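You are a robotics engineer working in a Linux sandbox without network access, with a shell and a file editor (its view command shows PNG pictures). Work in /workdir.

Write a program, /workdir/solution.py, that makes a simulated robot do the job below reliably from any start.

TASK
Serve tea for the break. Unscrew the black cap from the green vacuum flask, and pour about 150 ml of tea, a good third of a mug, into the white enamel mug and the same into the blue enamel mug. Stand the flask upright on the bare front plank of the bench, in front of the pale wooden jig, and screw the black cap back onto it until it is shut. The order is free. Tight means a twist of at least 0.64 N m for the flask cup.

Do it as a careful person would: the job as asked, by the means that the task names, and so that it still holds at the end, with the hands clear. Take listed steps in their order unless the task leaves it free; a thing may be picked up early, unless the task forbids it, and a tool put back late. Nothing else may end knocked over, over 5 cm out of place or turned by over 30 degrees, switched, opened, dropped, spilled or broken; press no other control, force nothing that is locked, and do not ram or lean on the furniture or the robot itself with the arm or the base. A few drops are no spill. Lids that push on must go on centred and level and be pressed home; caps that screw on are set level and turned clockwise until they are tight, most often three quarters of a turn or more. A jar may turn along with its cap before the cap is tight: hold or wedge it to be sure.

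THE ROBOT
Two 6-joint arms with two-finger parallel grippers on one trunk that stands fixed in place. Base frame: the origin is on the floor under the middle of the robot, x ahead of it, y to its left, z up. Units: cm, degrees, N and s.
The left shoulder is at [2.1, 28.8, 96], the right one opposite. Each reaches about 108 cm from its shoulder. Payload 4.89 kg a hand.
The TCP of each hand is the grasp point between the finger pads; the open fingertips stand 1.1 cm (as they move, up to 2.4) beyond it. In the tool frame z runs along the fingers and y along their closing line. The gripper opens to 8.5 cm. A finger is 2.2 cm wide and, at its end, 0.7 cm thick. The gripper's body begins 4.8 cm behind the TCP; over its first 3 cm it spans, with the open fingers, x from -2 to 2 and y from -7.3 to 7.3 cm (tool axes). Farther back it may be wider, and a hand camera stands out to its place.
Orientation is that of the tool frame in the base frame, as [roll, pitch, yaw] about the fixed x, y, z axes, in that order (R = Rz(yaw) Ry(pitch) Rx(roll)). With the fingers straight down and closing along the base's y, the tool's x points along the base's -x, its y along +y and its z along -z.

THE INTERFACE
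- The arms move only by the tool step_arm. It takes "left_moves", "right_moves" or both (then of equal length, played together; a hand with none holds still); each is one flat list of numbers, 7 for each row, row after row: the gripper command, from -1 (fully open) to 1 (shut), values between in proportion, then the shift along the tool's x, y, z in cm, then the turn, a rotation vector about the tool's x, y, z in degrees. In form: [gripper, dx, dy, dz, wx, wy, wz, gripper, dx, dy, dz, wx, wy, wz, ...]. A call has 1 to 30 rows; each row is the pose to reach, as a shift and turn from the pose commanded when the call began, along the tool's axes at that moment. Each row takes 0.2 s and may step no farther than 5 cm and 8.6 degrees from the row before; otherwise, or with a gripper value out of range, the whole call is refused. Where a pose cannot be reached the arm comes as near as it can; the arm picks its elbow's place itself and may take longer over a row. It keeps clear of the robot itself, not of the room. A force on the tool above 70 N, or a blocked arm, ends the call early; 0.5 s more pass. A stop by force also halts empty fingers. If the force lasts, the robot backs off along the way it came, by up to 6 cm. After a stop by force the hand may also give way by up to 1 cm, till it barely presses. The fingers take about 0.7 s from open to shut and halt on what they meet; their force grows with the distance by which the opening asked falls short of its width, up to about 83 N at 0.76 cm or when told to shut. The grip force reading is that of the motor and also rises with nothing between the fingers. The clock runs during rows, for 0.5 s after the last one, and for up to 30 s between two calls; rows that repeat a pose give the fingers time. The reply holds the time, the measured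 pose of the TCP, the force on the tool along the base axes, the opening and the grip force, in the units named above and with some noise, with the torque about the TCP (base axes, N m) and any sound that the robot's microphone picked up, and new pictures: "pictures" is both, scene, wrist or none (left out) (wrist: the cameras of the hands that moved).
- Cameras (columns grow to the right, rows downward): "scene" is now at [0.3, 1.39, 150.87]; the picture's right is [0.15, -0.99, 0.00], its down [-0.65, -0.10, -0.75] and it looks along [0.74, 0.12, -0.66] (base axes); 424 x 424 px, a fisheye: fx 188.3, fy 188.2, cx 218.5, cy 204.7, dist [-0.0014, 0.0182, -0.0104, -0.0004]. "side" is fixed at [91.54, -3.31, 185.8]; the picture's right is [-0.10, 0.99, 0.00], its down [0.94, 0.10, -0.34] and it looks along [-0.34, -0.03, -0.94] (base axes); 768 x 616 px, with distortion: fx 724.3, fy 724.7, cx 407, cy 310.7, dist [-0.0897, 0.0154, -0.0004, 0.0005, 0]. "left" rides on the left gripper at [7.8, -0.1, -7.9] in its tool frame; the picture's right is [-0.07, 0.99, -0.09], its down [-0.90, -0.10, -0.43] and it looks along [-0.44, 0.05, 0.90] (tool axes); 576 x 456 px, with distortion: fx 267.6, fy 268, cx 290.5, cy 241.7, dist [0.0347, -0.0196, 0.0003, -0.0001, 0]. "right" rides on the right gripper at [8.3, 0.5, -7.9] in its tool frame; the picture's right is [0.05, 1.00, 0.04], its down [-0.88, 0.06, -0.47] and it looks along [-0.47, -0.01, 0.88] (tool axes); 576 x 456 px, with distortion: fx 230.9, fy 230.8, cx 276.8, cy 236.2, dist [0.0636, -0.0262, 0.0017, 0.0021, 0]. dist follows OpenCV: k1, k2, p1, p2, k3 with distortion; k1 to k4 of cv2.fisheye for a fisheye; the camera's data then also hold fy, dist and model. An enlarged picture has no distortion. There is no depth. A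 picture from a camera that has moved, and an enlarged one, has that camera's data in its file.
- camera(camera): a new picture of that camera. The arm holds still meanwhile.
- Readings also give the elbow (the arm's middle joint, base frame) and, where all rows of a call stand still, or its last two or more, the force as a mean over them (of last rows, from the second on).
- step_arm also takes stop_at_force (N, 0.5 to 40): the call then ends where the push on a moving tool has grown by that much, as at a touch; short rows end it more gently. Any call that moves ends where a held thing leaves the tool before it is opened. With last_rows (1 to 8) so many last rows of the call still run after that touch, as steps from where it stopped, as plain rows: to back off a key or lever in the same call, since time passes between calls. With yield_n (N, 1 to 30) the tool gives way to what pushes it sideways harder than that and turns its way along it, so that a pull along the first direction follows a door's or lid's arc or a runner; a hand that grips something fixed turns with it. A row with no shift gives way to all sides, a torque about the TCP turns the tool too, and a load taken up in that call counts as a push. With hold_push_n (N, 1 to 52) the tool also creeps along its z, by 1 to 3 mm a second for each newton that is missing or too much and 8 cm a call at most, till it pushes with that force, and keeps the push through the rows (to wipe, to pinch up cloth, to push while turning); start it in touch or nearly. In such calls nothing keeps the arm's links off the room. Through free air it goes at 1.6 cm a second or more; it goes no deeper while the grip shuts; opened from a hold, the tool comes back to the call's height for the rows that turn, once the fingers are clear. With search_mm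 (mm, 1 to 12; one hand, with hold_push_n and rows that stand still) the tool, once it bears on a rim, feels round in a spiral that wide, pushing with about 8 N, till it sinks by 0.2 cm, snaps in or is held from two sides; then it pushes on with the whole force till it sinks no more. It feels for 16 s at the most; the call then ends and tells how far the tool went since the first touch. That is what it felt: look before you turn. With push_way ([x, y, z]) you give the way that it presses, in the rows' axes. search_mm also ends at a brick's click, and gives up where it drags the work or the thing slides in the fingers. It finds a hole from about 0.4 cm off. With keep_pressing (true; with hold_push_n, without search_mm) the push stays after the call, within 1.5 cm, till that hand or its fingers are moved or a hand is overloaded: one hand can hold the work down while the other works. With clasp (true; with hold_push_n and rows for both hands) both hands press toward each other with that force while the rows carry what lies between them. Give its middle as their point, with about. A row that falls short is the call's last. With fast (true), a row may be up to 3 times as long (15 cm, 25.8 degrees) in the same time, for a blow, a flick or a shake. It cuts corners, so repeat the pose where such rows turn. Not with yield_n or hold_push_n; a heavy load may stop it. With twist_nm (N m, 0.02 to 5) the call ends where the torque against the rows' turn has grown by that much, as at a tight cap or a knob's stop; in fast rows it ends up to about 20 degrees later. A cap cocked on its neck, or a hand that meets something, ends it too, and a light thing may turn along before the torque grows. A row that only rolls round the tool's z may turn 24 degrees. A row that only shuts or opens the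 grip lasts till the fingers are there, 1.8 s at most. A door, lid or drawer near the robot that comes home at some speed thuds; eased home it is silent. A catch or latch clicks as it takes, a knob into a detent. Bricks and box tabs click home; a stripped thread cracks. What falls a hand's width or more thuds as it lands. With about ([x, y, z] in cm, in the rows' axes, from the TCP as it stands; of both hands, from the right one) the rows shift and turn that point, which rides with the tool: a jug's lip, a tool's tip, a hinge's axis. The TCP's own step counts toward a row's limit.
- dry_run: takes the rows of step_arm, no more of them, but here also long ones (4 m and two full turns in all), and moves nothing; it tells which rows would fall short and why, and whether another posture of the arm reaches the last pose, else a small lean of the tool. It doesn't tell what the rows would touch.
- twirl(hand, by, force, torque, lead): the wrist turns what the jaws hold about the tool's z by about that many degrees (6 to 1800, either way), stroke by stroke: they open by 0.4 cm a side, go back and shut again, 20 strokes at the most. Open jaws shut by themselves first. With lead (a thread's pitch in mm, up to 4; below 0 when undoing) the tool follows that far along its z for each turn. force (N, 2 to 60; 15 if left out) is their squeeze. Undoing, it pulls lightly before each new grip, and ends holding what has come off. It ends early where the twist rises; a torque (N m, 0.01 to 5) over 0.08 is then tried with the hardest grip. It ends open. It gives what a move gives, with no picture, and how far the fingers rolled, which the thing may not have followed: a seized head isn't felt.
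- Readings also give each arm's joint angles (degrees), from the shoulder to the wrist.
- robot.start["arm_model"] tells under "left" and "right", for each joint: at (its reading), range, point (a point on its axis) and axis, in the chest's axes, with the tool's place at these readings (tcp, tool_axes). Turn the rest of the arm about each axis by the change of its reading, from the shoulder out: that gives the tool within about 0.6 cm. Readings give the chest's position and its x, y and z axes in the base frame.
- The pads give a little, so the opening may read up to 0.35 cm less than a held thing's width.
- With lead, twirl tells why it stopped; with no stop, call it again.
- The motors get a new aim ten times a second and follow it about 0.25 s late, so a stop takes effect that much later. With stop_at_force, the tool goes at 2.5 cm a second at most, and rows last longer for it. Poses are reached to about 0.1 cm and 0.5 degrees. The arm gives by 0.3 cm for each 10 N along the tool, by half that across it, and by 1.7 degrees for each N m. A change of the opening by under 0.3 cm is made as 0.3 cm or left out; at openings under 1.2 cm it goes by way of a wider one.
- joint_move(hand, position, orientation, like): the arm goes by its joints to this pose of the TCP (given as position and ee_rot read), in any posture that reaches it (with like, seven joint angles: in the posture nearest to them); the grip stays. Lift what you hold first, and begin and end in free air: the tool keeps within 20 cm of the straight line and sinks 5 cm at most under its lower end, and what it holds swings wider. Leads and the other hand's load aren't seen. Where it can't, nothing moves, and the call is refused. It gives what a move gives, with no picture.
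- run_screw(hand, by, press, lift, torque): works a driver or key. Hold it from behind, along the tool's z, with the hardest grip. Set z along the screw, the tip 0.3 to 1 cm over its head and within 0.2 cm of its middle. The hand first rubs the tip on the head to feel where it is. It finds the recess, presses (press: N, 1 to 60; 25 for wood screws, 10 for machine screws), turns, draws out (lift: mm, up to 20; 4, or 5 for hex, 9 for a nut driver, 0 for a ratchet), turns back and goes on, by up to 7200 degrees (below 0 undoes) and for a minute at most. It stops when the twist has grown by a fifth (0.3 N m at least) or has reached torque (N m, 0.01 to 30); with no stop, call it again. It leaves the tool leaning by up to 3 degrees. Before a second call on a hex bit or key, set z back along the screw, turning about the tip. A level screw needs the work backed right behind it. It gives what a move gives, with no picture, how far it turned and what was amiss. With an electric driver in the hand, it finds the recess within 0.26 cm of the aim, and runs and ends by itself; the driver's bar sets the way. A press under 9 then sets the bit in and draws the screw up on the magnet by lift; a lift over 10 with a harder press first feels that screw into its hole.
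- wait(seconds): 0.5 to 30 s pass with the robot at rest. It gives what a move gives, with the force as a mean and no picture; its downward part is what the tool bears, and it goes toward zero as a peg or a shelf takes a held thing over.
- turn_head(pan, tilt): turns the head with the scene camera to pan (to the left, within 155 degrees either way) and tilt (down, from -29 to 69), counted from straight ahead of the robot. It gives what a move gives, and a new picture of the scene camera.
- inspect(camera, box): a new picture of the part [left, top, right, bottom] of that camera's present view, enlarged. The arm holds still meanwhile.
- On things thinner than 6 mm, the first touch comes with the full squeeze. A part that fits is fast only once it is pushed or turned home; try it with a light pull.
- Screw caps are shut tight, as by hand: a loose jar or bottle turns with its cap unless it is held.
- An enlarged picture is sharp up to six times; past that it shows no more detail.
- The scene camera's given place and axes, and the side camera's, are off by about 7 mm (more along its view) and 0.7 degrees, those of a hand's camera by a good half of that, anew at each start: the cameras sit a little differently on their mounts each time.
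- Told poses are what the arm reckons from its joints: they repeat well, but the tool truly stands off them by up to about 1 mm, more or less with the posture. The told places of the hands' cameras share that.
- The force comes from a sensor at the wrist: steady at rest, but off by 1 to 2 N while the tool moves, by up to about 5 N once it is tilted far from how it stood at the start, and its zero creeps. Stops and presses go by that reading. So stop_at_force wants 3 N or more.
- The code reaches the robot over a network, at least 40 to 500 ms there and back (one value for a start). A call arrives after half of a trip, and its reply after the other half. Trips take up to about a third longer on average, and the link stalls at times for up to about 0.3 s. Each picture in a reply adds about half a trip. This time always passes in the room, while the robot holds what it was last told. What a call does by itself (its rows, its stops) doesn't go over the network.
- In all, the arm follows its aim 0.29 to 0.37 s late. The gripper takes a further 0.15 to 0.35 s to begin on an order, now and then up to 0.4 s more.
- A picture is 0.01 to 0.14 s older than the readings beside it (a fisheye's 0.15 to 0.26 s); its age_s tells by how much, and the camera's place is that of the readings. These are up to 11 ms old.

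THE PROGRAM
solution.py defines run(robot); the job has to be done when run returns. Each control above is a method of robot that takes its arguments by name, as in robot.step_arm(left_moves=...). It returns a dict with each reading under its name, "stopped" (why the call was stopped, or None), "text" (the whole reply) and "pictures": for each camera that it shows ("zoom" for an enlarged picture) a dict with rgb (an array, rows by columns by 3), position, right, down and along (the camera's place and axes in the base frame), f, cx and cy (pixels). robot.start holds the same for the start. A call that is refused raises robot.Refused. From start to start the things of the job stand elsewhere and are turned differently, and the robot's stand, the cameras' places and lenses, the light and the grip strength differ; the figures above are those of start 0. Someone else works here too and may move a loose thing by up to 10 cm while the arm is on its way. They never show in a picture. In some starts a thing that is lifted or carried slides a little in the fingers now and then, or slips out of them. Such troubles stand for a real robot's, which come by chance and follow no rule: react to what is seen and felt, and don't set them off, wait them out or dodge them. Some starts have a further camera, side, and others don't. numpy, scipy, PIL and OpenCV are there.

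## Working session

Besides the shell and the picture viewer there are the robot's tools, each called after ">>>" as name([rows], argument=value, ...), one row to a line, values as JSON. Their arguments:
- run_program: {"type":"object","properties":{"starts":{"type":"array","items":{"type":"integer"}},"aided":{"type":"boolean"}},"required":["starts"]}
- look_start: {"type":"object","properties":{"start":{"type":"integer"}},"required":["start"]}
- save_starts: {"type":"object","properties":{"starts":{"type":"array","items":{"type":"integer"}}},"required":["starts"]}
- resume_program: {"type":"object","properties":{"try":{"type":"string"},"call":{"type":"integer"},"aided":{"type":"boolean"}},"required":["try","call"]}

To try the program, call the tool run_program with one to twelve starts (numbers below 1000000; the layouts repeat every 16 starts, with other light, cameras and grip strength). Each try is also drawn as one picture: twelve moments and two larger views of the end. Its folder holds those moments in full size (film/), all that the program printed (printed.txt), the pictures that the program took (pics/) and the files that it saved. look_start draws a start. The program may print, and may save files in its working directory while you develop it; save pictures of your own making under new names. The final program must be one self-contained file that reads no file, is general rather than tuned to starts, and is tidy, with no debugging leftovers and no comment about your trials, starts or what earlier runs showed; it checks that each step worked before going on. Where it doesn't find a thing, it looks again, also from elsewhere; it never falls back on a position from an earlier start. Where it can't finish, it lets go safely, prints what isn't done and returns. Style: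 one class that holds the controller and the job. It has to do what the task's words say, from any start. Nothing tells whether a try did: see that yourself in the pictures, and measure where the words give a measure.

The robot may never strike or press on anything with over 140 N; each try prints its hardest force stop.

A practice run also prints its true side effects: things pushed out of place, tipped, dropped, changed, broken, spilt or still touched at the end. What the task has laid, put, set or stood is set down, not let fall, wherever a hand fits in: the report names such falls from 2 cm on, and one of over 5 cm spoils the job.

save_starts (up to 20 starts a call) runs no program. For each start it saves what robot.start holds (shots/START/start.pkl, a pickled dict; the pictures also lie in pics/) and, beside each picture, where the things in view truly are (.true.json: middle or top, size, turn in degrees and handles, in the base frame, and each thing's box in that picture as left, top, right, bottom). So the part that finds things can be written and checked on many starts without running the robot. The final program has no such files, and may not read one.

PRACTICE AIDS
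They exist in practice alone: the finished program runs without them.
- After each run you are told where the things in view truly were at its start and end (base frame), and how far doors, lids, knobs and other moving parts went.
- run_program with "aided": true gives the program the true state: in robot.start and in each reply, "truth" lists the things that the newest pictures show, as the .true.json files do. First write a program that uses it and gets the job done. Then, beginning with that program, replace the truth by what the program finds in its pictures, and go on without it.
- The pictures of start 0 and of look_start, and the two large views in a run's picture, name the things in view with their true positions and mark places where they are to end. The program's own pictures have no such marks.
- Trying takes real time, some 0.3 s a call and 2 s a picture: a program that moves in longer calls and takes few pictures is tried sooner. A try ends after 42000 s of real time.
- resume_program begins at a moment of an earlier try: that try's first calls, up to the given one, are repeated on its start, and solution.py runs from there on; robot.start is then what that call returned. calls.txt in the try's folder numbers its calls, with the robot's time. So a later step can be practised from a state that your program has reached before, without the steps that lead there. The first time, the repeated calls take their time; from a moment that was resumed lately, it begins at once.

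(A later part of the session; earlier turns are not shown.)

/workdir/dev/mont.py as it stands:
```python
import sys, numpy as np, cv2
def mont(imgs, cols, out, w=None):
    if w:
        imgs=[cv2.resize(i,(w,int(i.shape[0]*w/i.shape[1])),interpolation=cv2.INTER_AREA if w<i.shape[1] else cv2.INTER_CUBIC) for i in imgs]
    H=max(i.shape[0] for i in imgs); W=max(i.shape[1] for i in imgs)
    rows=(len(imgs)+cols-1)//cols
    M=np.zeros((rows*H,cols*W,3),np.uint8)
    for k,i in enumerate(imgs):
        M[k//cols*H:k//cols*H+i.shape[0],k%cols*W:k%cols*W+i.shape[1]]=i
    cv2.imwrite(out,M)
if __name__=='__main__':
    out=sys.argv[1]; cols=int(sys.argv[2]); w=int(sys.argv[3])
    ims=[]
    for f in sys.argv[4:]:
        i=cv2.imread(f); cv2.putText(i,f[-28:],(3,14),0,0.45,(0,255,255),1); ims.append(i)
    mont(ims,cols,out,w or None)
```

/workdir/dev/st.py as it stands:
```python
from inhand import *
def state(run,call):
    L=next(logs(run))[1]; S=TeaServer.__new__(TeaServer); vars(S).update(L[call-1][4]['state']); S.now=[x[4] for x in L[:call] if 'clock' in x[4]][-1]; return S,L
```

>>> run_program(starts=[3009,3010,3012,3013,3014])

```text
start 3009: the program ran to its end; ended at 306 s after 129 calls; force stops 0; side effects: none; picture: runs/029_start3009/film.png
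truly, at the start (base frame, cm): vacuum flask middle [75.4, 17.3, 88.7], turned 18.0 degrees; enamel mug middle [79.8, 37.3, 80.0], turned -176.0 degrees; enamel mug middle [76.1, -3.7, 80.0], turned -84.0 degrees; bare bench front top [80.9, 5.6, 76.0], turned -89.0 degrees; flask cup middle [75.4, 17.3, 99.2], turned 18.0 degrees
truly, at the end (base frame, cm): vacuum flask middle [79.7, 14.1, 88.7], turned 9.0 degrees; enamel mug middle [79.8, 37.3, 80.0], turned -176.0 degrees; enamel mug middle [76.1, -3.7, 80.0], turned -84.0 degrees; bare bench front top [80.9, 5.6, 76.0], turned -89.0 degrees; flask cup middle [79.7, 14.1, 99.2], turned 108.0 degrees; raffia tie middle [92.1, -2.1, 76.3]; raffia tie middle [95.9, 1.9, 76.2]; raffia tie middle [98.9, 4.8, 76.2]; raffia tie middle [97.2, -0.7, 76.5]; raffia tie middle [98.1, 0.9, 76.2]; raffia tie middle [97.2, -1.5, 76.2]; raffia tie middle [99.8, 2.7, 76.2]; raffia tie middle [98.0, -1.2, 76.6]; raffia tie middle [99.5, -0.6, 76.5]; raffia tie middle [100.8, -0.9, 76.2]
The left mug holds about 149 ml.
The right mug holds about 155 ml.
The cap is tight at 1.70 N m.
Tea is served.

start 3010: the program ran to its end; ended at 238 s after 123 calls; force stops 0; side effects: none; picture: runs/029_start3010/film.png
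truly, at the start (base frame, cm): vacuum flask middle [83.3, 12.0, 89.5], turned 142.0 degrees; enamel mug middle [93.8, 23.6, 80.9], turned 160.0 degrees; enamel mug middle [90.7, -18.6, 80.9], turned -21.0 degrees; bare bench front top [87.1, -2.6, 76.9], turned -94.0 degrees; flask cup middle [83.3, 12.0, 100.2], turned -139.0 degrees
truly, at the end (base frame, cm): vacuum flask middle [85.7, -1.9, 89.5], turned 132.0 degrees; enamel mug middle [93.8, 23.6, 80.9], turned 160.0 degrees; enamel mug middle [90.7, -18.6, 80.9], turned -21.0 degrees; bare bench front top [87.1, -2.6, 76.9], turned -94.0 degrees; flask cup middle [85.7, -1.9, 100.1], turned 148.0 degrees; raffia tie middle [96.7, -8.0, 77.1]; raffia tie middle [100.7, -6.9, 77.1]; raffia tie middle [102.7, -10.6, 77.4]; raffia tie middle [102.5, -10.8, 77.1]; raffia tie middle [104.8, -4.9, 77.1]; raffia tie middle [103.7, -8.7, 77.1]; raffia tie middle [101.5, -13.9, 77.4]; raffia tie middle [104.5, -9.2, 77.5]; raffia tie middle [105.6, -7.1, 77.1]; raffia tie middle [106.2, -10.8, 77.1]; red-marked batten middle [113.7, -9.3, 84.0], turned -94.0 degrees
The left mug holds about 170 ml.
The right mug holds about 149 ml.
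The cap is tight at 1.25 N m.
Tea is served.

start 3012: the program ran to its end; ended at 288 s after 130 calls; force stops 0; side effects: none; picture: runs/029_start3012/film.png
truly, at the start (base frame, cm): vacuum flask middle [79.0, -15.3, 90.4], turned -125.0 degrees; enamel mug middle [80.9, 23.7, 81.8], turned -168.0 degrees; enamel mug middle [84.5, -45.3, 81.8], turned 114.0 degrees; bare bench front top [86.3, -9.8, 77.8], turned -96.0 degrees; flask cup middle [79.0, -15.3, 101.0], turned -125.0 degrees
truly, at the end (base frame, cm): vacuum flask middle [83.7, -14.0, 90.4], turned -124.0 degrees; enamel mug middle [80.9, 23.7, 81.8], turned -168.0 degrees; enamel mug middle [84.5, -45.3, 81.8], turned 114.0 degrees; bare bench front top [86.3, -9.8, 77.8], turned -96.0 degrees; flask cup middle [83.7, -14.0, 101.0], turned -82.0 degrees; raffia tie middle [101.1, -19.8, 78.2]; raffia tie middle [101.1, -15.4, 78.0]; raffia tie middle [101.5, -18.9, 78.0]; raffia tie middle [102.1, -18.4, 78.4]; raffia tie middle [102.7, -16.6, 78.0]; raffia tie middle [103.1, -17.7, 78.4]; raffia tie middle [103.9, -12.8, 78.0]; raffia tie middle [104.5, -18.4, 78.3]; raffia tie middle [104.6, -15.0, 78.0]; raffia tie middle [105.1, -18.7, 78.0]; red-marked batten middle [112.6, -17.6, 84.9], turned -96.0 degrees
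The right mug holds about 157 ml.
The left mug holds about 147 ml.
The cap is tight at 1.32 N m.
Tea is served.

start 3013: the program ran to its end; ended at 289 s after 137 calls; force stops 0; side effects: none; picture: runs/029_start3013/film.png
truly, at the start (base frame, cm): vacuum flask middle [83.5, -16.1, 88.9], turned -143.0 degrees; enamel mug middle [76.0, 18.2, 80.2], turned 32.0 degrees; enamel mug middle [75.0, -28.7, 80.2], turned -150.0 degrees; bare bench front top [81.1, 6.1, 76.3], turned -84.0 degrees
truly, at the end (base frame, cm): vacuum flask middle [79.0, 2.0, 88.9], turned -135.0 degrees; enamel mug middle [76.0, 18.2, 80.2], turned 32.0 degrees; enamel mug middle [75.0, -28.7, 80.2], turned -150.0 degrees; bare bench front top [81.1, 6.1, 76.3], turned -84.0 degrees; flask cup middle [79.0, 2.0, 99.4], turned -37.0 degrees; raffia tie middle [95.3, 0.0, 76.6]; raffia tie middle [95.1, -3.1, 76.7]; raffia tie middle [96.6, 3.6, 76.5]; raffia tie middle [97.8, 0.3, 76.5]; raffia tie middle [98.5, 2.7, 76.5]; raffia tie middle [99.0, 6.7, 76.5]; raffia tie middle [99.0, 0.4, 76.9]; raffia tie middle [100.1, 4.7, 76.5]; raffia tie middle [100.2, 1.2, 76.8]; raffia tie middle [101.3, 1.1, 76.5]; red-marked batten middle [108.5, 3.8, 83.3], turned -84.0 degrees
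The left mug holds about 149 ml.
The right mug holds about 152 ml.
The cap is tight at 1.38 N m.
Tea is served.

start 3014: the program ran to its end; ended at 298 s after 123 calls; force stops 0; side effects: none; picture: runs/029_start3014/film.png
truly, at the start (base frame, cm): vacuum flask middle [88.2, -8.9, 89.4], turned -74.0 degrees; enamel mug middle [87.9, 21.4, 80.8], turned 49.0 degrees; enamel mug middle [90.2, -30.3, 80.8], turned 82.0 degrees; bare bench front top [88.7, -2.9, 76.8], turned -91.0 degrees
truly, at the end (base frame, cm): vacuum flask middle [87.5, -8.0, 89.4], turned -73.0 degrees; enamel mug middle [87.9, 21.4, 80.8], turned 49.0 degrees; enamel mug middle [90.2, -30.3, 80.8], turned 82.0 degrees; bare bench front top [88.7, -2.9, 76.8], turned -91.0 degrees; flask cup middle [87.5, -8.0, 100.0], turned -72.0 degrees; raffia tie middle [101.9, -6.0, 77.0]; raffia tie middle [104.4, -9.1, 77.3]; raffia tie middle [104.7, -10.6, 77.0]; raffia tie middle [105.9, -9.4, 77.6]; raffia tie middle [105.6, -8.3, 77.0]; raffia tie middle [106.8, -8.4, 77.4]; raffia tie middle [107.0, -9.9, 77.3]; raffia tie middle [106.6, -4.4, 77.0]; raffia tie middle [107.4, -6.5, 77.0]; raffia tie middle [108.2, -10.2, 77.0]; red-marked batten middle [115.6, -8.4, 83.9], turned -91.0 degrees
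The right mug holds about 147 ml.
The left mug holds about 155 ml.
The cap is tight at 1.14 N m.
Tea is served.
```

```bash
cd /workdir/dev; cat v9.py; python v9.py '029*'; ls -la m1.png; ls ../runs/029_start3010; ls ../runs/029_start3010/film
```

```text
import glob,sys,cv2,numpy as np
from mont import mont
ims=[]
for d in sorted(glob.glob('/workdir/runs/'+sys.argv[1])):
    fs=sorted([f for f in glob.glob(d+'/pics/*.png') if f.endswith(('left.png','right.png'))],key=lambda f:int(f.split('/')[-1].split('_')[0])); best={}
    for f in fs:
        i=cv2.imread(f); a=i.astype(int); m=(a[...,2]>2.2*a[...,1]+5)&(a[...,2]>1.8*a[...,0]); m=cv2.erode(np.uint8(m),np.ones((5,5)))
        for side,sl in (('L',slice(0,230)),('R',slice(346,576))):
            n=m[:,sl].sum()
            if n>best.get(side,(0,))[0]: best[side]=(n,i[90:380,sl].copy())
    for s in 'LR':
        if s in best: im=best[s][1]; cv2.putText(im,d.split('start')[1],(3,18),0,0.6,(0,255,255),2); ims.append(im)
mont(ims,6,'m1.png',190)
-rw-r--r-- 1 agent agent 626960 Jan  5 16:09 m1.png
calls.txt
film
film.png
pics
printed.txt
solution.py
00_0s.png
01_18s.png
02_29s.png
03_49s.png
04_66s.png
05_89s.png
06_102s.png
07_127s.png
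08_144s.png
09_176s.png
10_198s.png
11_238s.png
```

View /workdir/runs/029_start3010/film.png

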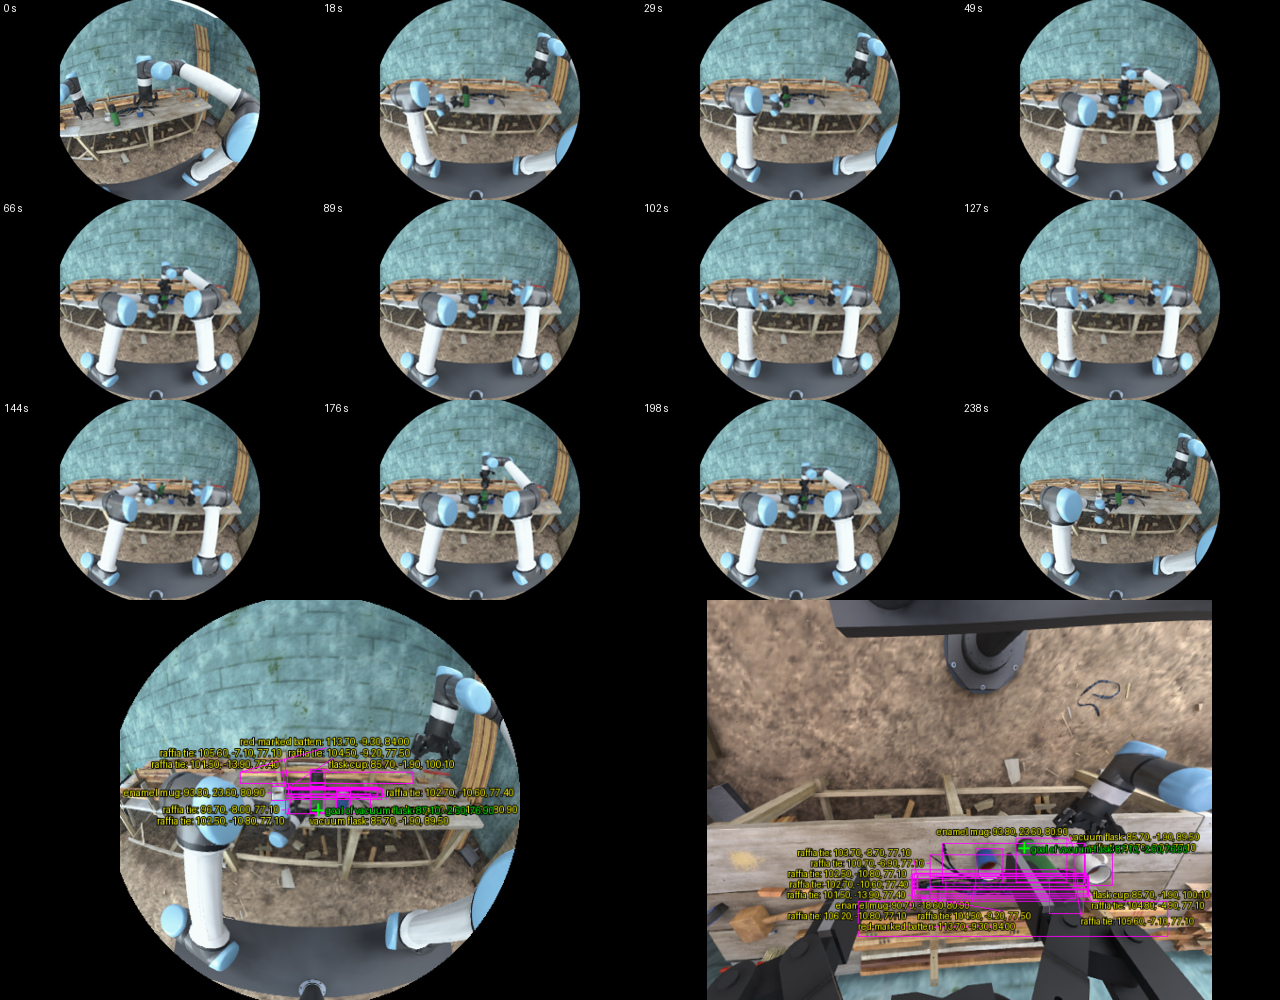

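View /workdir/dev/m1.png

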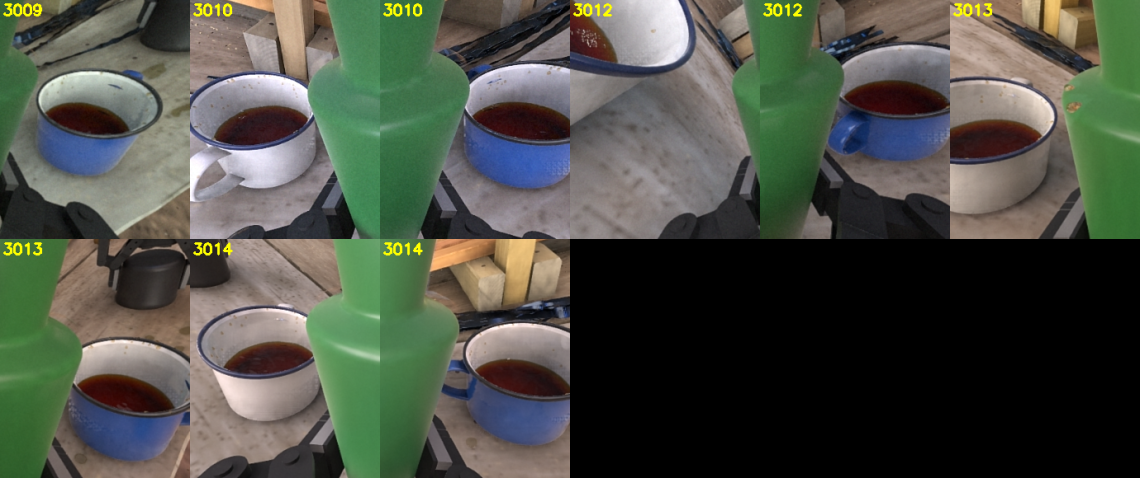

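```bash
cd /workdir/dev; cat q12.py; python q12.py 2>&1 | tail -60
```

```text
from st import *
for n,L in logs(sys.argv[1]):
    out=[]; ev={}
    for k,name,tag,kw,r in L:
        if tag.endswith('serve>dose'):
            st=r['state']; H=st['holder']; ev[k]='<%.1f>'%math.degrees(math.acos((tool(r,H)@inv(st['hold']))[2,2]))
        if tag.endswith('release_flask>set_grip'): ev[k]='R'
    for k,tag,st,pic,T,r,last in shots(L):
        if st['hold'] is None or 'check_hold' not in tag or k>170: continue
        S=TeaServer.__new__(TeaServer); vars(S).update(st); S.now=last
        nx=L[k][4]['state'] if k<len(L) else st
        if nx['hold'] is not None and not np.allclose(nx['hold'],st['hold']): d=st['hold']@inv(nx['hold']); ev[k-.5]='s%d(%.1f,%.1f,%.0f)'%(k,*(d@[0,0,13,1])[[0,2]]-[0,13],rotvec(d)[1])
        if tag.endswith('face_mug>lean>guide>check_hold>snapshot') and abs(S.tilt()-25)<2:
            nm=min(S.mugs,key=lambda m:apart(S.mugs[m],S.leaning[0]))
            if nm in S.watch_mugs(pic): ev[k]='%s%.0f'%(nm[0],tea_volume(S.past_flask(pic),S.mugs[nm]+UP*8))
    print(n,*[ev[k] for k in sorted(ev)])
Traceback (most recent call last):
  File "/workdir/dev/q12.py", line 2, in <module>
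    for n,L in logs(sys.argv[1]):
                    ~~~~~~~~^^^
IndexError: list index out of range
```

```bash
cd /workdir/dev; ls ../runs/029_start3010/pics | grep png | tr '\n' ' '; echo; cut -c1-110 ../runs/029_start3010/calls.txt | sed -n 55,92p; python - <<'E'
import glob,cv2
from mont import mont
ims=[]
for s in (3009,3010):
    fs=sorted([f for f in glob.glob(f'/workdir/runs/029_start{s}/pics/*.png') if f.endswith(('left.png','right.png'))],key=lambda f:int(f.split('/')[-1].split('_')[0]))
    for f in fs[9:27]:
        i=cv2.imread(f); cv2.putText(i,f'{s} '+f.split('/')[-1][:3],(5,40),0,1.3,(0,255,255),3); ims.append(i)
mont(ims,6,'m1.png',230)
E
python q12.py '02[47]*' 2>&1 | tail -20
```

```text
000_left.png 000_right.png 000_scene.png 000_side.png 003_scene.png 004_zoom.png 005_zoom.png 006_zoom.png 007_zoom.png 008_zoom.png 009_zoom.png 013_left.png 015_left.png 018_left.png 020_left.png 023_left.png 025_left.png 027_left.png 030_left.png 033_left.png 036_left.png 039_left.png 063_left.png 066_left.png 068_left.png 070_left.png 073_left.png 077_left.png 080_left.png 082_left.png 086_left.png 089_left.png 091_left.png 093_left.png 095_left.png 098_left.png 100_left.png 104_left.png 107_left.png 109_left.png 111_left.png 114_left.png 141_left.png 143_left.png 146_left.png 149_left.png 
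55 96.1 s camera
56 98.5 s step_arm
57 98.5 s camera
58 102.1 s step_arm
59 102.2 s camera
60 108.5 s step_arm
61 113.4 s step_arm
62 113.5 s camera
63 116.6 s step_arm
64 116.7 s camera
65 120.7 s step_arm
66 120.7 s camera
67 127.1 s step_arm
68 132.1 s step_arm
69 132.2 s camera
70 135.3 s step_arm
71 135.4 s camera
72 137.8 s step_arm
73 137.8 s camera
74 139.4 s step_arm
75 139.4 s camera
76 141.2 s step_arm
77 141.3 s camera
78 143.7 s step_arm
79 143.7 s camera
80 147.9 s step_arm
81 148.0 s camera
82 154.6 s step_arm
83 160.0 s step_arm
84 160.1 s camera
85 163.2 s step_arm
86 163.3 s camera
87 165.7 s step_arm
88 165.7 s camera
89 167.9 s step_arm
90 167.9 s camera
91 169.3 s step_arm
92 171.2 s step_arm
024_start92 l0 <84.3> l54 <87.3> l165 r0 <93.1> r129 <94.7> r162 R
024_start93 l0 <84.4> l46 <87.0> l139 r0 <93.5> r165 R
024_start94 r0 <84.3> r57 <87.0> r149 l0 <92.9> l149 R
024_start96 l0 <84.6> l49 <87.3> l152 r0 <93.5> r155 R r155 R r156 R
024_start97 l0 <84.2> l49 s73(-0.2,-0.8,-5) s75(-0.0,-0.3,-2) R s88(-0.4,-1.4,1) R s101(-0.1,-1.6,1) R l54 <86.9> l147 r0 <93.0> r152 R
024_start98 l0 <84.4> l41 <87.3> l152 r0 <93.8> s86(-0.3,-0.4,-3) r160 R s102(-0.1,-1.1,1) R r155 R
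024_start105 l0 <84.1> l52 <87.2> l152
024_start106 r0 s64(-0.2,-0.7,-1) R r0 <84.2> s95(-0.1,-0.7,-3) r49 R r49 <87.3> r147 l0 <93.3> l162 R
```

View /workdir/dev/m1.png

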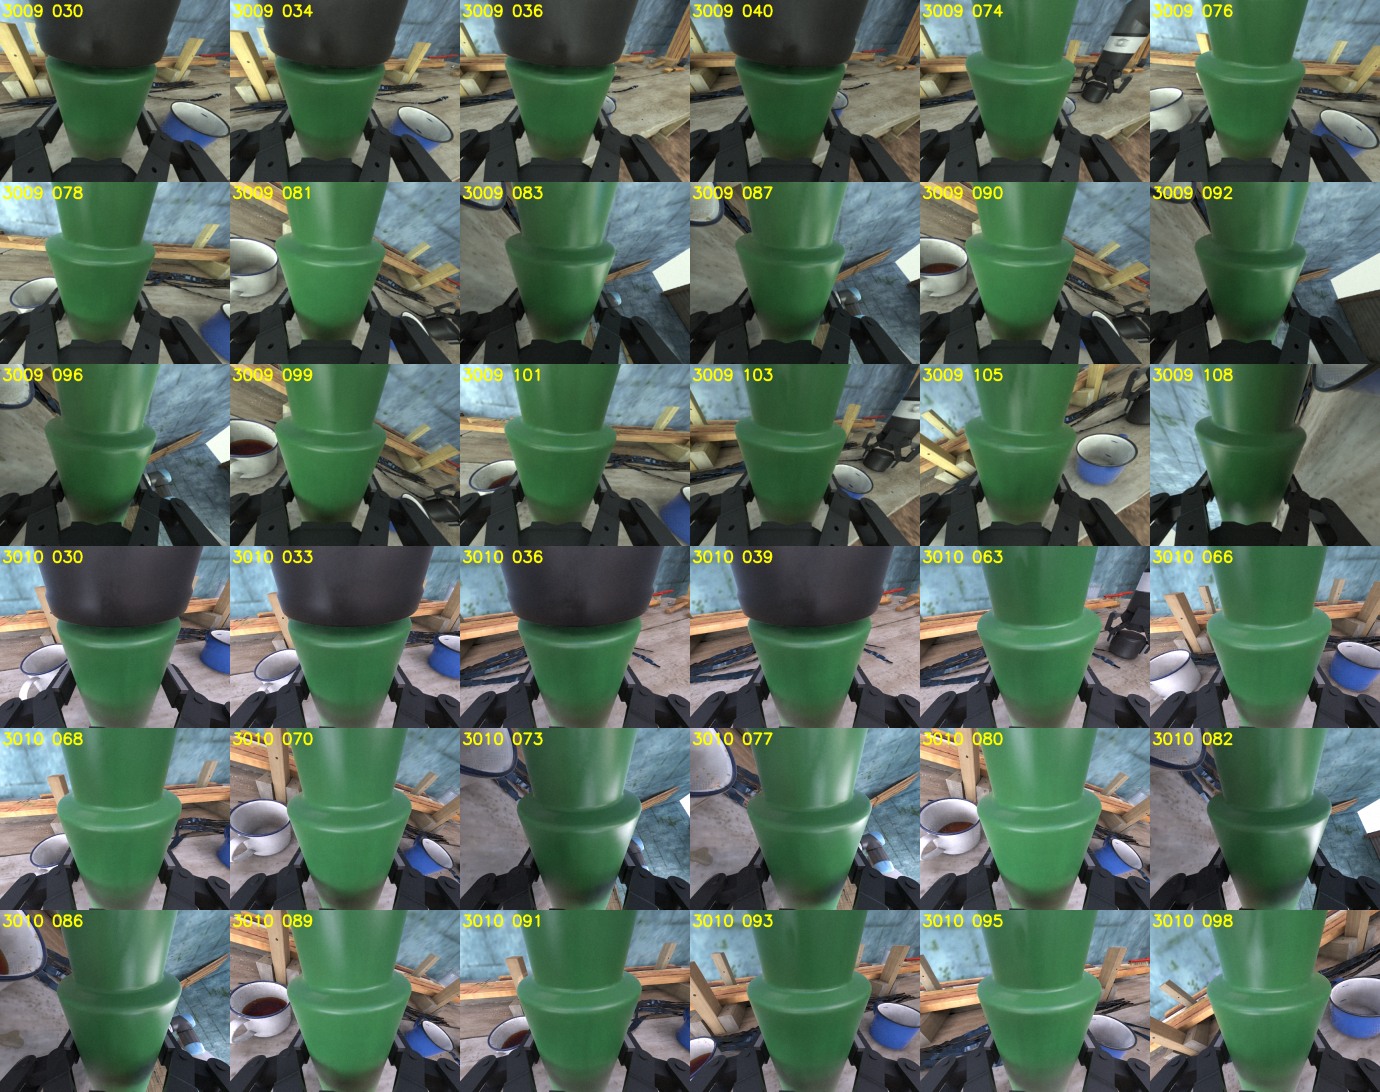

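>>> run_program(starts=[3015,3018,3019,3020,3021])

```text
start 3015: the program ran to its end; ended at 284 s after 130 calls; force stops 0; side effects: none; picture: runs/030_start3015/film.png
truly, at the start (base frame, cm): vacuum flask middle [91.5, 12.8, 90.1], turned -71.0 degrees; enamel mug middle [81.6, 44.6, 81.4], turned -73.0 degrees; enamel mug middle [93.1, -19.2, 81.4], turned 56.0 degrees; bare bench front top [85.0, 5.5, 77.4], turned -85.0 degrees
truly, at the end (base frame, cm): vacuum flask middle [83.0, 4.2, 90.1], turned -75.0 degrees; enamel mug middle [81.6, 44.6, 81.4], turned -73.0 degrees; enamel mug middle [93.1, -19.2, 81.4], turned 56.0 degrees; bare bench front top [85.0, 5.5, 77.4], turned -85.0 degrees; flask cup middle [83.0, 4.2, 100.6], turned 64.0 degrees; raffia tie middle [100.4, 3.2, 77.6]; raffia tie middle [101.0, 1.0, 78.1]; raffia tie middle [101.3, 1.1, 78.0]; raffia tie middle [101.2, -0.8, 78.0]; raffia tie middle [102.9, 6.1, 77.6]; raffia tie middle [101.8, -0.3, 77.6]; raffia tie middle [102.4, 2.1, 77.6]; raffia tie middle [104.0, 4.1, 77.6]; raffia tie middle [104.0, 0.7, 78.0]; raffia tie middle [105.3, 0.5, 77.6]; red-marked batten middle [112.4, 3.1, 84.5], turned -84.0 degrees
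The left mug holds about 157 ml.
The right mug holds about 147 ml.
The cap is tight at 1.14 N m.
Tea is served.

start 3018: the program ran to its end; ended at 310 s after 128 calls; force stops 0; side effects: none; picture: runs/030_start3018/film.png
truly, at the start (base frame, cm): vacuum flask middle [81.4, 6.9, 88.9], turned 174.0 degrees; enamel mug middle [78.9, 24.5, 80.3], turned 70.0 degrees; enamel mug middle [79.0, -6.9, 80.3], turned -76.0 degrees; bare bench front top [87.0, 8.4, 76.3], turned -87.0 degrees; flask cup middle [81.4, 6.9, 99.5], turned -160.0 degrees
truly, at the end (base frame, cm): vacuum flask middle [87.2, 8.1, 88.9], turned 175.0 degrees; enamel mug middle [78.9, 24.5, 80.3], turned 70.0 degrees; enamel mug middle [79.0, -6.9, 80.3], turned -76.0 degrees; bare bench front top [87.0, 8.4, 76.3], turned -87.0 degrees; flask cup middle [87.2, 8.1, 99.5], turned -117.0 degrees; raffia tie middle [98.7, 2.8, 76.7]; raffia tie middle [101.2, 5.0, 76.5]; raffia tie middle [103.6, 1.9, 76.5]; raffia tie middle [103.7, 2.0, 76.9]; raffia tie middle [104.3, 4.3, 76.5]; raffia tie middle [104.7, 3.1, 76.9]; raffia tie middle [104.8, 2.0, 76.8]; raffia tie middle [104.9, 8.2, 76.5]; raffia tie middle [105.9, 6.2, 76.5]; raffia tie middle [107.0, 2.6, 76.5]; red-marked batten middle [114.3, 5.0, 83.4], turned -87.0 degrees
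The right mug holds about 152 ml.
The left mug holds about 152 ml.
The cap is tight at 1.28 N m.
Tea is served.

start 3019: the program ran to its end; ended at 288 s after 130 calls; force stops 0; side effects: none; picture: runs/030_start3019/film.png
truly, at the start (base frame, cm): vacuum flask middle [89.2, -18.4, 89.4], turned -162.0 degrees; enamel mug middle [87.6, 8.9, 80.8], turned 73.0 degrees; enamel mug middle [78.1, -41.8, 80.8], turned 131.0 degrees; bare bench front top [87.7, -4.5, 76.8], turned -96.0 degrees
truly, at the end (base frame, cm): vacuum flask middle [85.2, -8.0, 89.4], turned -161.0 degrees; enamel mug middle [87.6, 8.9, 80.8], turned 73.0 degrees; enamel mug middle [78.1, -41.8, 80.8], turned 131.0 degrees; bare bench front top [87.7, -4.5, 76.8], turned -96.0 degrees; flask cup middle [85.2, -8.0, 100.0], turned -116.0 degrees; raffia tie middle [99.5, -14.6, 77.3]; raffia tie middle [101.7, -10.2, 77.0]; raffia tie middle [103.0, -13.5, 77.0]; raffia tie middle [104.1, -11.2, 77.0]; raffia tie middle [105.1, -13.2, 77.5]; raffia tie middle [105.3, -12.7, 77.5]; raffia tie middle [105.4, -7.4, 77.0]; raffia tie middle [105.8, -15.2, 77.2]; raffia tie middle [106.1, -9.6, 77.0]; raffia tie middle [106.6, -13.3, 77.0]; red-marked batten middle [114.1, -12.1, 83.9], turned -95.0 degrees
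The right mug holds about 157 ml.
The left mug holds about 147 ml.
The cap is tight at 1.21 N m.
Tea is served.

start 3020: the program ran to its end; ended at 309 s after 135 calls; force stops 0; side effects: none; picture: runs/030_start3020/film.png
truly, at the start (base frame, cm): vacuum flask middle [73.6, 17.5, 89.2], turned 170.0 degrees; enamel mug middle [81.3, 39.4, 80.5], turned 111.0 degrees; enamel mug middle [78.2, -16.0, 80.5], turned 11.0 degrees; bare bench front top [83.4, 1.6, 76.6], turned -91.0 degrees; flask cup middle [73.6, 17.5, 99.7], turned 170.0 degrees
truly, at the end (base frame, cm): vacuum flask middle [80.9, -0.3, 89.2], turned 161.0 degrees; enamel mug middle [81.3, 39.4, 80.5], turned 111.0 degrees; enamel mug middle [78.2, -16.0, 80.5], turned 11.0 degrees; bare bench front top [83.4, 1.6, 76.6], turned -91.0 degrees; flask cup middle [80.9, -0.3, 99.7], turned -103.0 degrees; raffia tie middle [97.7, -2.7, 76.8]; raffia tie middle [98.5, -5.6, 77.0]; raffia tie middle [99.4, -6.1, 76.8]; raffia tie middle [100.3, -3.7, 76.8]; raffia tie middle [101.2, 0.2, 76.8]; raffia tie middle [100.5, -5.9, 77.2]; raffia tie middle [102.1, -1.9, 76.8]; raffia tie middle [101.8, -5.3, 77.0]; raffia tie middle [102.0, -5.2, 77.2]; raffia tie middle [102.9, -5.6, 76.8]; red-marked batten middle [110.3, -3.8, 83.6], turned -91.0 degrees
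The left mug holds about 157 ml.
The right mug holds about 157 ml.
The cap is tight at 0.97 N m.
Tea is served.

start 3021: the program ran to its end; ended at 287 s after 148 calls; force stops 0; side effects: none; picture: runs/030_start3021/film.png
truly, at the start (base frame, cm): vacuum flask middle [83.1, 16.0, 90.0], turned -115.0 degrees; enamel mug middle [82.1, 54.2, 81.3], turned -128.0 degrees; enamel mug middle [81.5, -18.8, 81.3], turned 83.0 degrees; bare bench front top [83.1, 13.1, 77.3], turned -83.0 degrees
truly, at the end (base frame, cm): vacuum flask middle [83.2, 8.1, 90.0], turned -122.0 degrees; enamel mug middle [82.1, 54.2, 81.3], turned -128.0 degrees; enamel mug middle [81.5, -18.8, 81.3], turned 83.0 degrees; bare bench front top [83.1, 13.1, 77.3], turned -83.0 degrees; flask cup middle [83.2, 8.1, 100.5], turned -104.0 degrees; raffia tie middle [97.2, 5.6, 77.7]; raffia tie middle [98.7, 10.8, 77.5]; raffia tie middle [100.5, 8.5, 77.9]; raffia tie middle [100.5, 10.0, 77.5]; raffia tie middle [100.2, 6.6, 77.6]; raffia tie middle [101.0, 13.9, 77.5]; raffia tie middle [100.3, 5.2, 77.9]; raffia tie middle [102.1, 12.0, 77.5]; raffia tie middle [103.3, 8.0, 77.7]; raffia tie middle [103.4, 8.4, 77.5]; red-marked batten middle [110.5, 11.2, 84.4], turned -83.0 degrees
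The left mug holds about 152 ml.
The right mug holds about 173 ml.
The cap is tight at 1.20 N m.
Tea is served.
```

```bash
cd /workdir/dev; python - <<'E'
import glob,cv2,numpy as np
from mont import mont
ims=[]
for d in sorted(glob.glob('/workdir/runs/029*')+glob.glob('/workdir/runs/030*')):
    fs=sorted([f for f in glob.glob(d+'/pics/*.png') if f.endswith(('left.png','right.png'))],key=lambda f:int(f.split('/')[-1].split('_')[0]))
    i=cv2.imread(fs[-1]); cv2.putText(i,d[-4:],(5,40),0,1.3,(0,255,255),3); ims.append(i)
mont(ims,5,'m2.png',280)
E
python v9.py '030*'; for d in ../runs/029* ../runs/030*; do cmp $d/solution.py ../solution.py; done; grep -c Trouble ../runs/029*/printed.txt ../runs/030*/printed.txt; grep -n "open(\|truth\|pickle\|imwrite" ../solution.py
```

```text
../runs/029_start3009/printed.txt:0
../runs/029_start3010/printed.txt:0
../runs/029_start3012/printed.txt:0
../runs/029_start3013/printed.txt:0
../runs/029_start3014/printed.txt:0
../runs/030_start3015/printed.txt:0
../runs/030_start3018/printed.txt:0
../runs/030_start3019/printed.txt:0
../runs/030_start3020/printed.txt:0
../runs/030_start3021/printed.txt:0
```

View /workdir/dev/m1.png

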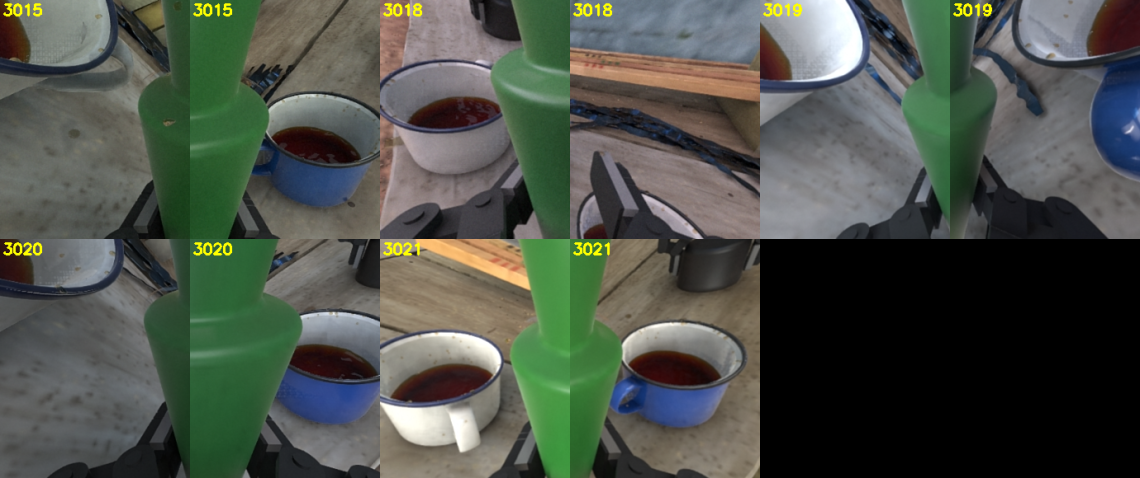

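View /workdir/dev/m2.png

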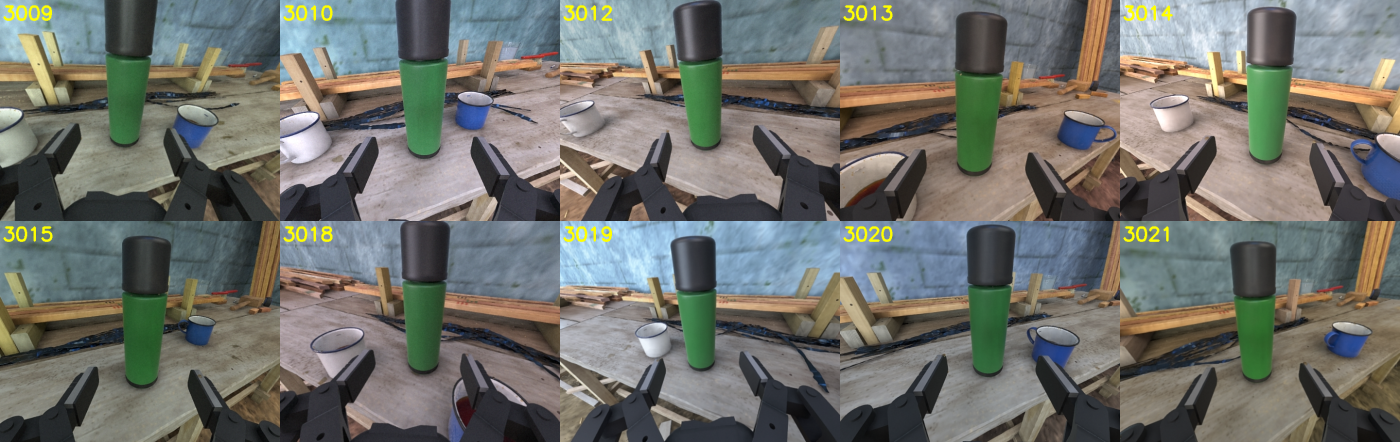

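```bash
cd /workdir/dev; for d in ../runs/029* ../runs/030*; do echo $d $(grep -c camera $d/calls.txt) $(grep -c step_arm $d/calls.txt) $(grep -c turn_head $d/calls.txt); done; python - <<'E'
import glob,cv2
from mont import mont
ims=[]
for s in ('030_start3021','029_start3013'):
    fs=sorted([f for f in glob.glob(f'/workdir/runs/{s}/pics/*.png') if f.endswith(('left.png','right.png'))],key=lambda f:int(f.split('/')[-1].split('_')[0]))
    for f in fs[9:]:
        i=cv2.imread(f); cv2.putText(i,f'{s[-4:]} '+f.split('/')[-1][:3],(5,50),0,1.8,(0,255,255),4); ims.append(i)
mont(ims,10,'m1.png',145)
E
```

```text
../runs/029_start3009 34 87 1
../runs/029_start3010 35 80 1
../runs/029_start3012 35 87 1
../runs/029_start3013 38 91 1
../runs/029_start3014 35 80 1
../runs/030_start3015 35 87 1
../runs/030_start3018 34 86 1
../runs/030_start3019 35 87 1
../runs/030_start3020 37 90 1
../runs/030_start3021 35 105 1
```

View /workdir/dev/m1.png

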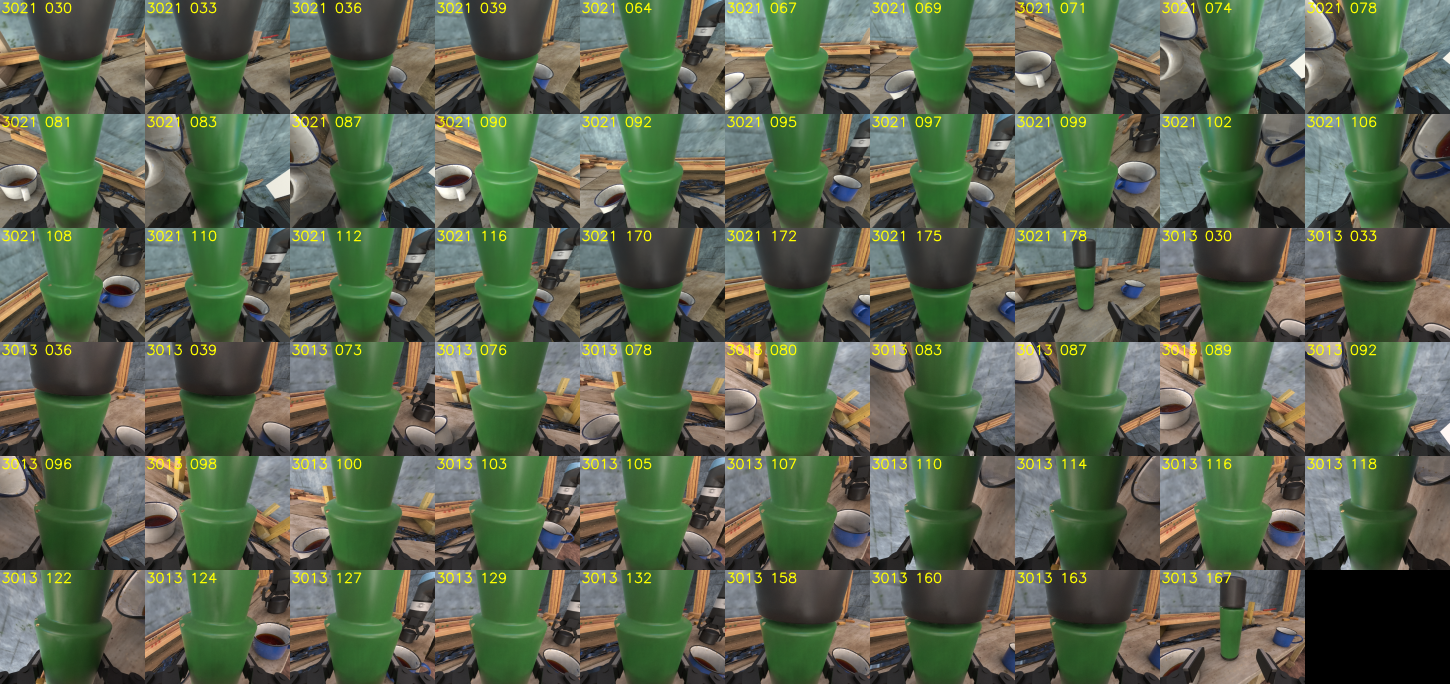

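```bash
cd /workdir/runs; for s in 030_start3021 030_start3019 029_start3009; do echo $s; awk 'NR>=90{printf "%s:%s(%.1f) ", $1, substr($4,1,4), $2-p} {p=$2}' $s/calls.txt; echo; done; ls 030_start3021/film; sed -n 110,113p 030_start3021/calls.txt; cat ../dev/q18.py; cat ../dev/logtail.py
```

```text
030_start3021
90:came(0.0) 91:step(1.5) 92:step(1.9) 93:came(0.0) 94:step(5.8) 95:step(0.9) 96:step(2.6) 97:step(7.9) 98:step(1.3) 99:step(0.9) 100:step(2.3) 101:step(6.5) 102:step(1.4) 103:step(3.1) 104:step(2.2) 105:step(6.8) 106:step(6.4) 107:step(1.1) 108:step(1.2) 109:step(1.1) 110:step(1.2) 111:step(1.1) 112:step(1.2) 113:step(1.1) 114:step(1.2) 115:step(1.1) 116:step(1.2) 117:step(1.1) 118:step(1.2) 119:step(1.1) 120:step(1.2) 121:step(1.1) 122:step(1.2) 123:step(1.3) 124:step(3.2) 125:step(2.2) 126:step(1.0) 127:step(1.2) 128:step(1.1) 129:step(1.2) 130:step(1.1) 131:step(1.2) 132:step(1.1) 133:step(1.2) 134:step(1.1) 135:step(1.2) 136:step(1.1) 137:step(1.4) 138:step(5.7) 139:step(1.9) 140:came(0.1) 141:step(2.4) 142:came(0.1) 143:step(1.4) 144:step(1.8) 145:came(0.1) 146:step(1.5) 147:step(2.9) 148:came(0.1) 
030_start3019
90:step(5.6) 91:came(0.2) 92:step(3.4) 93:came(0.3) 94:step(2.6) 95:came(0.2) 96:step(2.6) 97:came(0.2) 98:step(1.4) 99:step(2.1) 100:came(0.2) 101:step(5.3) 102:step(1.0) 103:step(4.3) 104:step(2.3) 105:step(1.4) 106:step(1.1) 107:step(2.3) 108:step(6.6) 109:step(1.5) 110:step(3.3) 111:step(2.3) 112:step(6.8) 113:step(7.7) 114:step(2.3) 115:step(1.3) 116:step(1.3) 117:step(1.2) 118:step(1.3) 119:step(1.4) 120:step(5.7) 121:step(2.0) 122:came(0.2) 123:step(2.4) 124:came(0.2) 125:step(1.7) 126:step(2.0) 127:came(0.2) 128:step(1.6) 129:step(3.1) 130:came(0.2) 
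029_start3009
90:step(3.6) 91:came(0.3) 92:step(3.0) 93:came(0.3) 94:step(2.3) 95:came(0.3) 96:step(1.9) 97:step(2.0) 98:came(0.3) 99:step(5.7) 100:step(1.2) 101:step(4.4) 102:step(1.8) 103:step(1.7) 104:step(1.2) 105:step(2.5) 106:step(6.8) 107:step(1.7) 108:step(3.4) 109:step(2.6) 110:step(7.0) 111:step(7.0) 112:step(3.1) 113:step(1.5) 114:step(1.5) 115:step(1.4) 116:step(1.5) 117:step(1.4) 118:step(1.5) 119:step(6.2) 120:step(2.2) 121:came(0.3) 122:step(2.7) 123:came(0.3) 124:step(1.9) 125:step(1.9) 126:came(0.4) 127:step(1.6) 128:step(3.2) 129:came(0.4) 
00_0s.png
01_18s.png
02_37s.png
03_58s.png
04_84s.png
05_101s.png
06_115s.png
07_143s.png
08_171s.png
09_210s.png
10_248s.png
11_287s.png
110 234.7 s step_arm
111 235.8 s step_arm
112 237.0 s step_arm
113 238.1 s step_arm
from inhand import *
for n,L in logs(sys.argv[1]):
    out=[]; t=0; mx=0
    for k,name,tag,kw,r in L:
        if 'clock' not in r: continue
        st=r['state']; C,H=st['capper'],st['holder']
        if 'recap' in tag: mx=max(mx,r['clock']-t)
        t=r['clock']
        if tag.endswith('tighten>screw') and (r['stopped'] or len(kw[C+'_moves'])<20):
            y={x['name']:x['yaw'] for x in r.get('truth',[]) if 'flask' in x['name']}
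            if r['stopped']: y0=y; out.append('F%.0f/%.0f'%(r[H+'_finger_force'],r[C+'_finger_force']))
            out.append('%.2f'%r[C+'_ft_torque'][2]+('(%d,%d)'%tuple(y0[a]-y[a] for a in ('flask cup','vacuum flask')) if len(y)==2==len(y0) else ''))
    print(n[9:],'max%.0fs'%mx,*out)


import pickle, time, traceback
class Logged:
    def __init__(s,robot):
        s.r=robot; s.start=robot.start; s.Refused=robot.Refused; s.log=[]; s.S=None
    def __getattr__(s,name):
        f=getattr(s.r,name)
        def g(**kw):
            t=time.time(); tag='>'.join(fr.name for fr in traceback.extract_stack()[:-1] if hasattr(Dev,fr.name) and fr.name not in('run','do_job','call','follow'))
            r=f(**kw); r['wall']=(t,time.time())
            import copy
            r['state']=copy.deepcopy({k:v for k,v in vars(s.S).items() if k not in('robot','now')})
            s.log.append((len(s.log)+1,name,tag,kw,r)); return r
        return g
def run(robot):
    L=Logged(robot); L.S=Dev(L)
    try: L.S.run()
    finally: pickle.dump(L.log,open('log.pkl','wb'))
```

```bash
cd /workdir/dev; python q18.py '028*'; python q18.py '02[456]*'; cat d1.py; python - <<'E'
import cv2
from mont import mont
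ims=[cv2.imread('/workdir/runs/030_start3021/pics/'+f) for f in ('039_left.png','116_left.png','170_left.png')]+[cv2.imread('/workdir/runs/030_start3021/film/10_248s.png')]
mont(ims,4,'m2.png',360)
E
```

```text
123 max10s F31/30 0.01(0,0) 0.27(0,0) 0.36(1,1) 0.39(2,1) 0.40(3,1) 0.41(4,1) 0.43(5,1) 0.44(6,1) 0.43(7,1) 0.45(8,1) 0.45(9,1) 0.44(10,1) 0.43(11,1) 0.52(12,1) 0.84(12,1)
124 max14s F32/35 0.09(0,0) 0.36(0,0) 0.54(1,1) 0.86(1,2) 1.03(2,2)
125 max8s F48/50 0.09(0,0) 0.33(1,0) 0.57(1,1) 0.81(2,1) 1.33(2,2)
126 max9s F50/49 0.06(0,0) 0.25(0,0) 0.51(0,0) 0.86(1,1) 1.22(1,1)
128 max8s F32/30 0.00(0,0) 0.17(0,0) 0.46(1,1) 0.80(1,1) 1.00(2,2)
129 max8s F40/41 0.03(0,0) 0.28(0,0) 0.51(1,1) 0.88(1,1) 0.99(2,2)
132 max13s F83/90 0.05(0,0) 0.32(0,1) 0.57(1,1) 0.80(1,2) 1.01(2,2)
133 max7s F50/48 0.11(0,0) 0.25(0,1) 0.53(1,1) 1.03(1,2)
136 max7s F91/87 0.05(0,0) 0.30(0,1) 0.60(1,1) 0.73(1,2) 1.07(2,2)
138 max7s F69/71 0.07(0,0) 0.30(1,0) 0.52(1,1) 0.93(2,1) 1.19(2,2)
92 max34s
93 max35s
94 max7s
96 max26s
97 max37s
98 max34s
105 max28s
106 max28s
94 max7s F47/49 -0.07(0,0) 0.08(2,1) 0.53(3,1) 0.92(4,2) 1.31(5,4)
105 max7s F71/69 0.05(0,0) 0.49(1,1) 1.10(2,2) 1.62(3,3)
108 max8s F74/78 0.02(0,0) 0.49(1,1) 0.92(2,2) 1.54(3,3)
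109 max9s F87/88 0.03(0,0) 0.48(1,1) 1.17(2,2) 1.59(3,3)
110 max7s F48/47 0.06(0,0) 0.35(0,0) 0.84(1,1) 1.10(2,2)
111 max8s F31/32 0.04(0,0) 0.35(1,1) 0.73(2,1) 0.91(3,3)
112 max7s F67/66 -0.12(0,0) 0.25(1,1) 0.47(2,1) 0.48(3,1) 0.53(5,1) 0.56(6,1) 0.59(8,1) 0.63(9,1) 0.67(10,1) F66/66 0.09(0,0) 0.31(0,1) 0.68(1,2) 0.68(3,2) 0.69(4,2) 0.66(5,2) 1.13(6,2)
113 max7s F59/62 0.01(0,0) 0.29(1,1) 0.66(2,1) 1.18(2,2)
114 max8s F36/36 0.02(0,0) 0.25(1,1) 0.71(2,1) 1.08(2,2)
115 max8s F81/88 0.05(0,0) 0.50(0,1) 0.93(1,2)
116 max7s F75/73 0.03(0,0) 0.32(1,1) 1.01(2,1)
117 max10s F46/52 0.08(0,0) 0.52(0,1) 0.95(1,1)
118 max8s F47/47 0.05(0,0) 0.40(0,1) 0.79(1,1) 1.26(2,2)
119 max7s F41/40 0.03(0,0) 0.52(1,1) 0.88(1,1) 1.21(2,2)
121 max7s F59/62 -0.17(0,0) 0.14(1,0) 0.51(2,1) 0.45(3,2) 0.48(5,4) 0.64(6,5) 0.86(7,6)
122 max8s F60/57 0.05(0,0) 0.55(0,1) 0.84(1,2) 1.38(2,2)


class Dry(TeaServer):
    def serve(self,name,reserve):
        self.face_mug(name); self.lean(self.mugs[name],self.leaning[1],66); self.face_mug(name)
Dev=Dry
```

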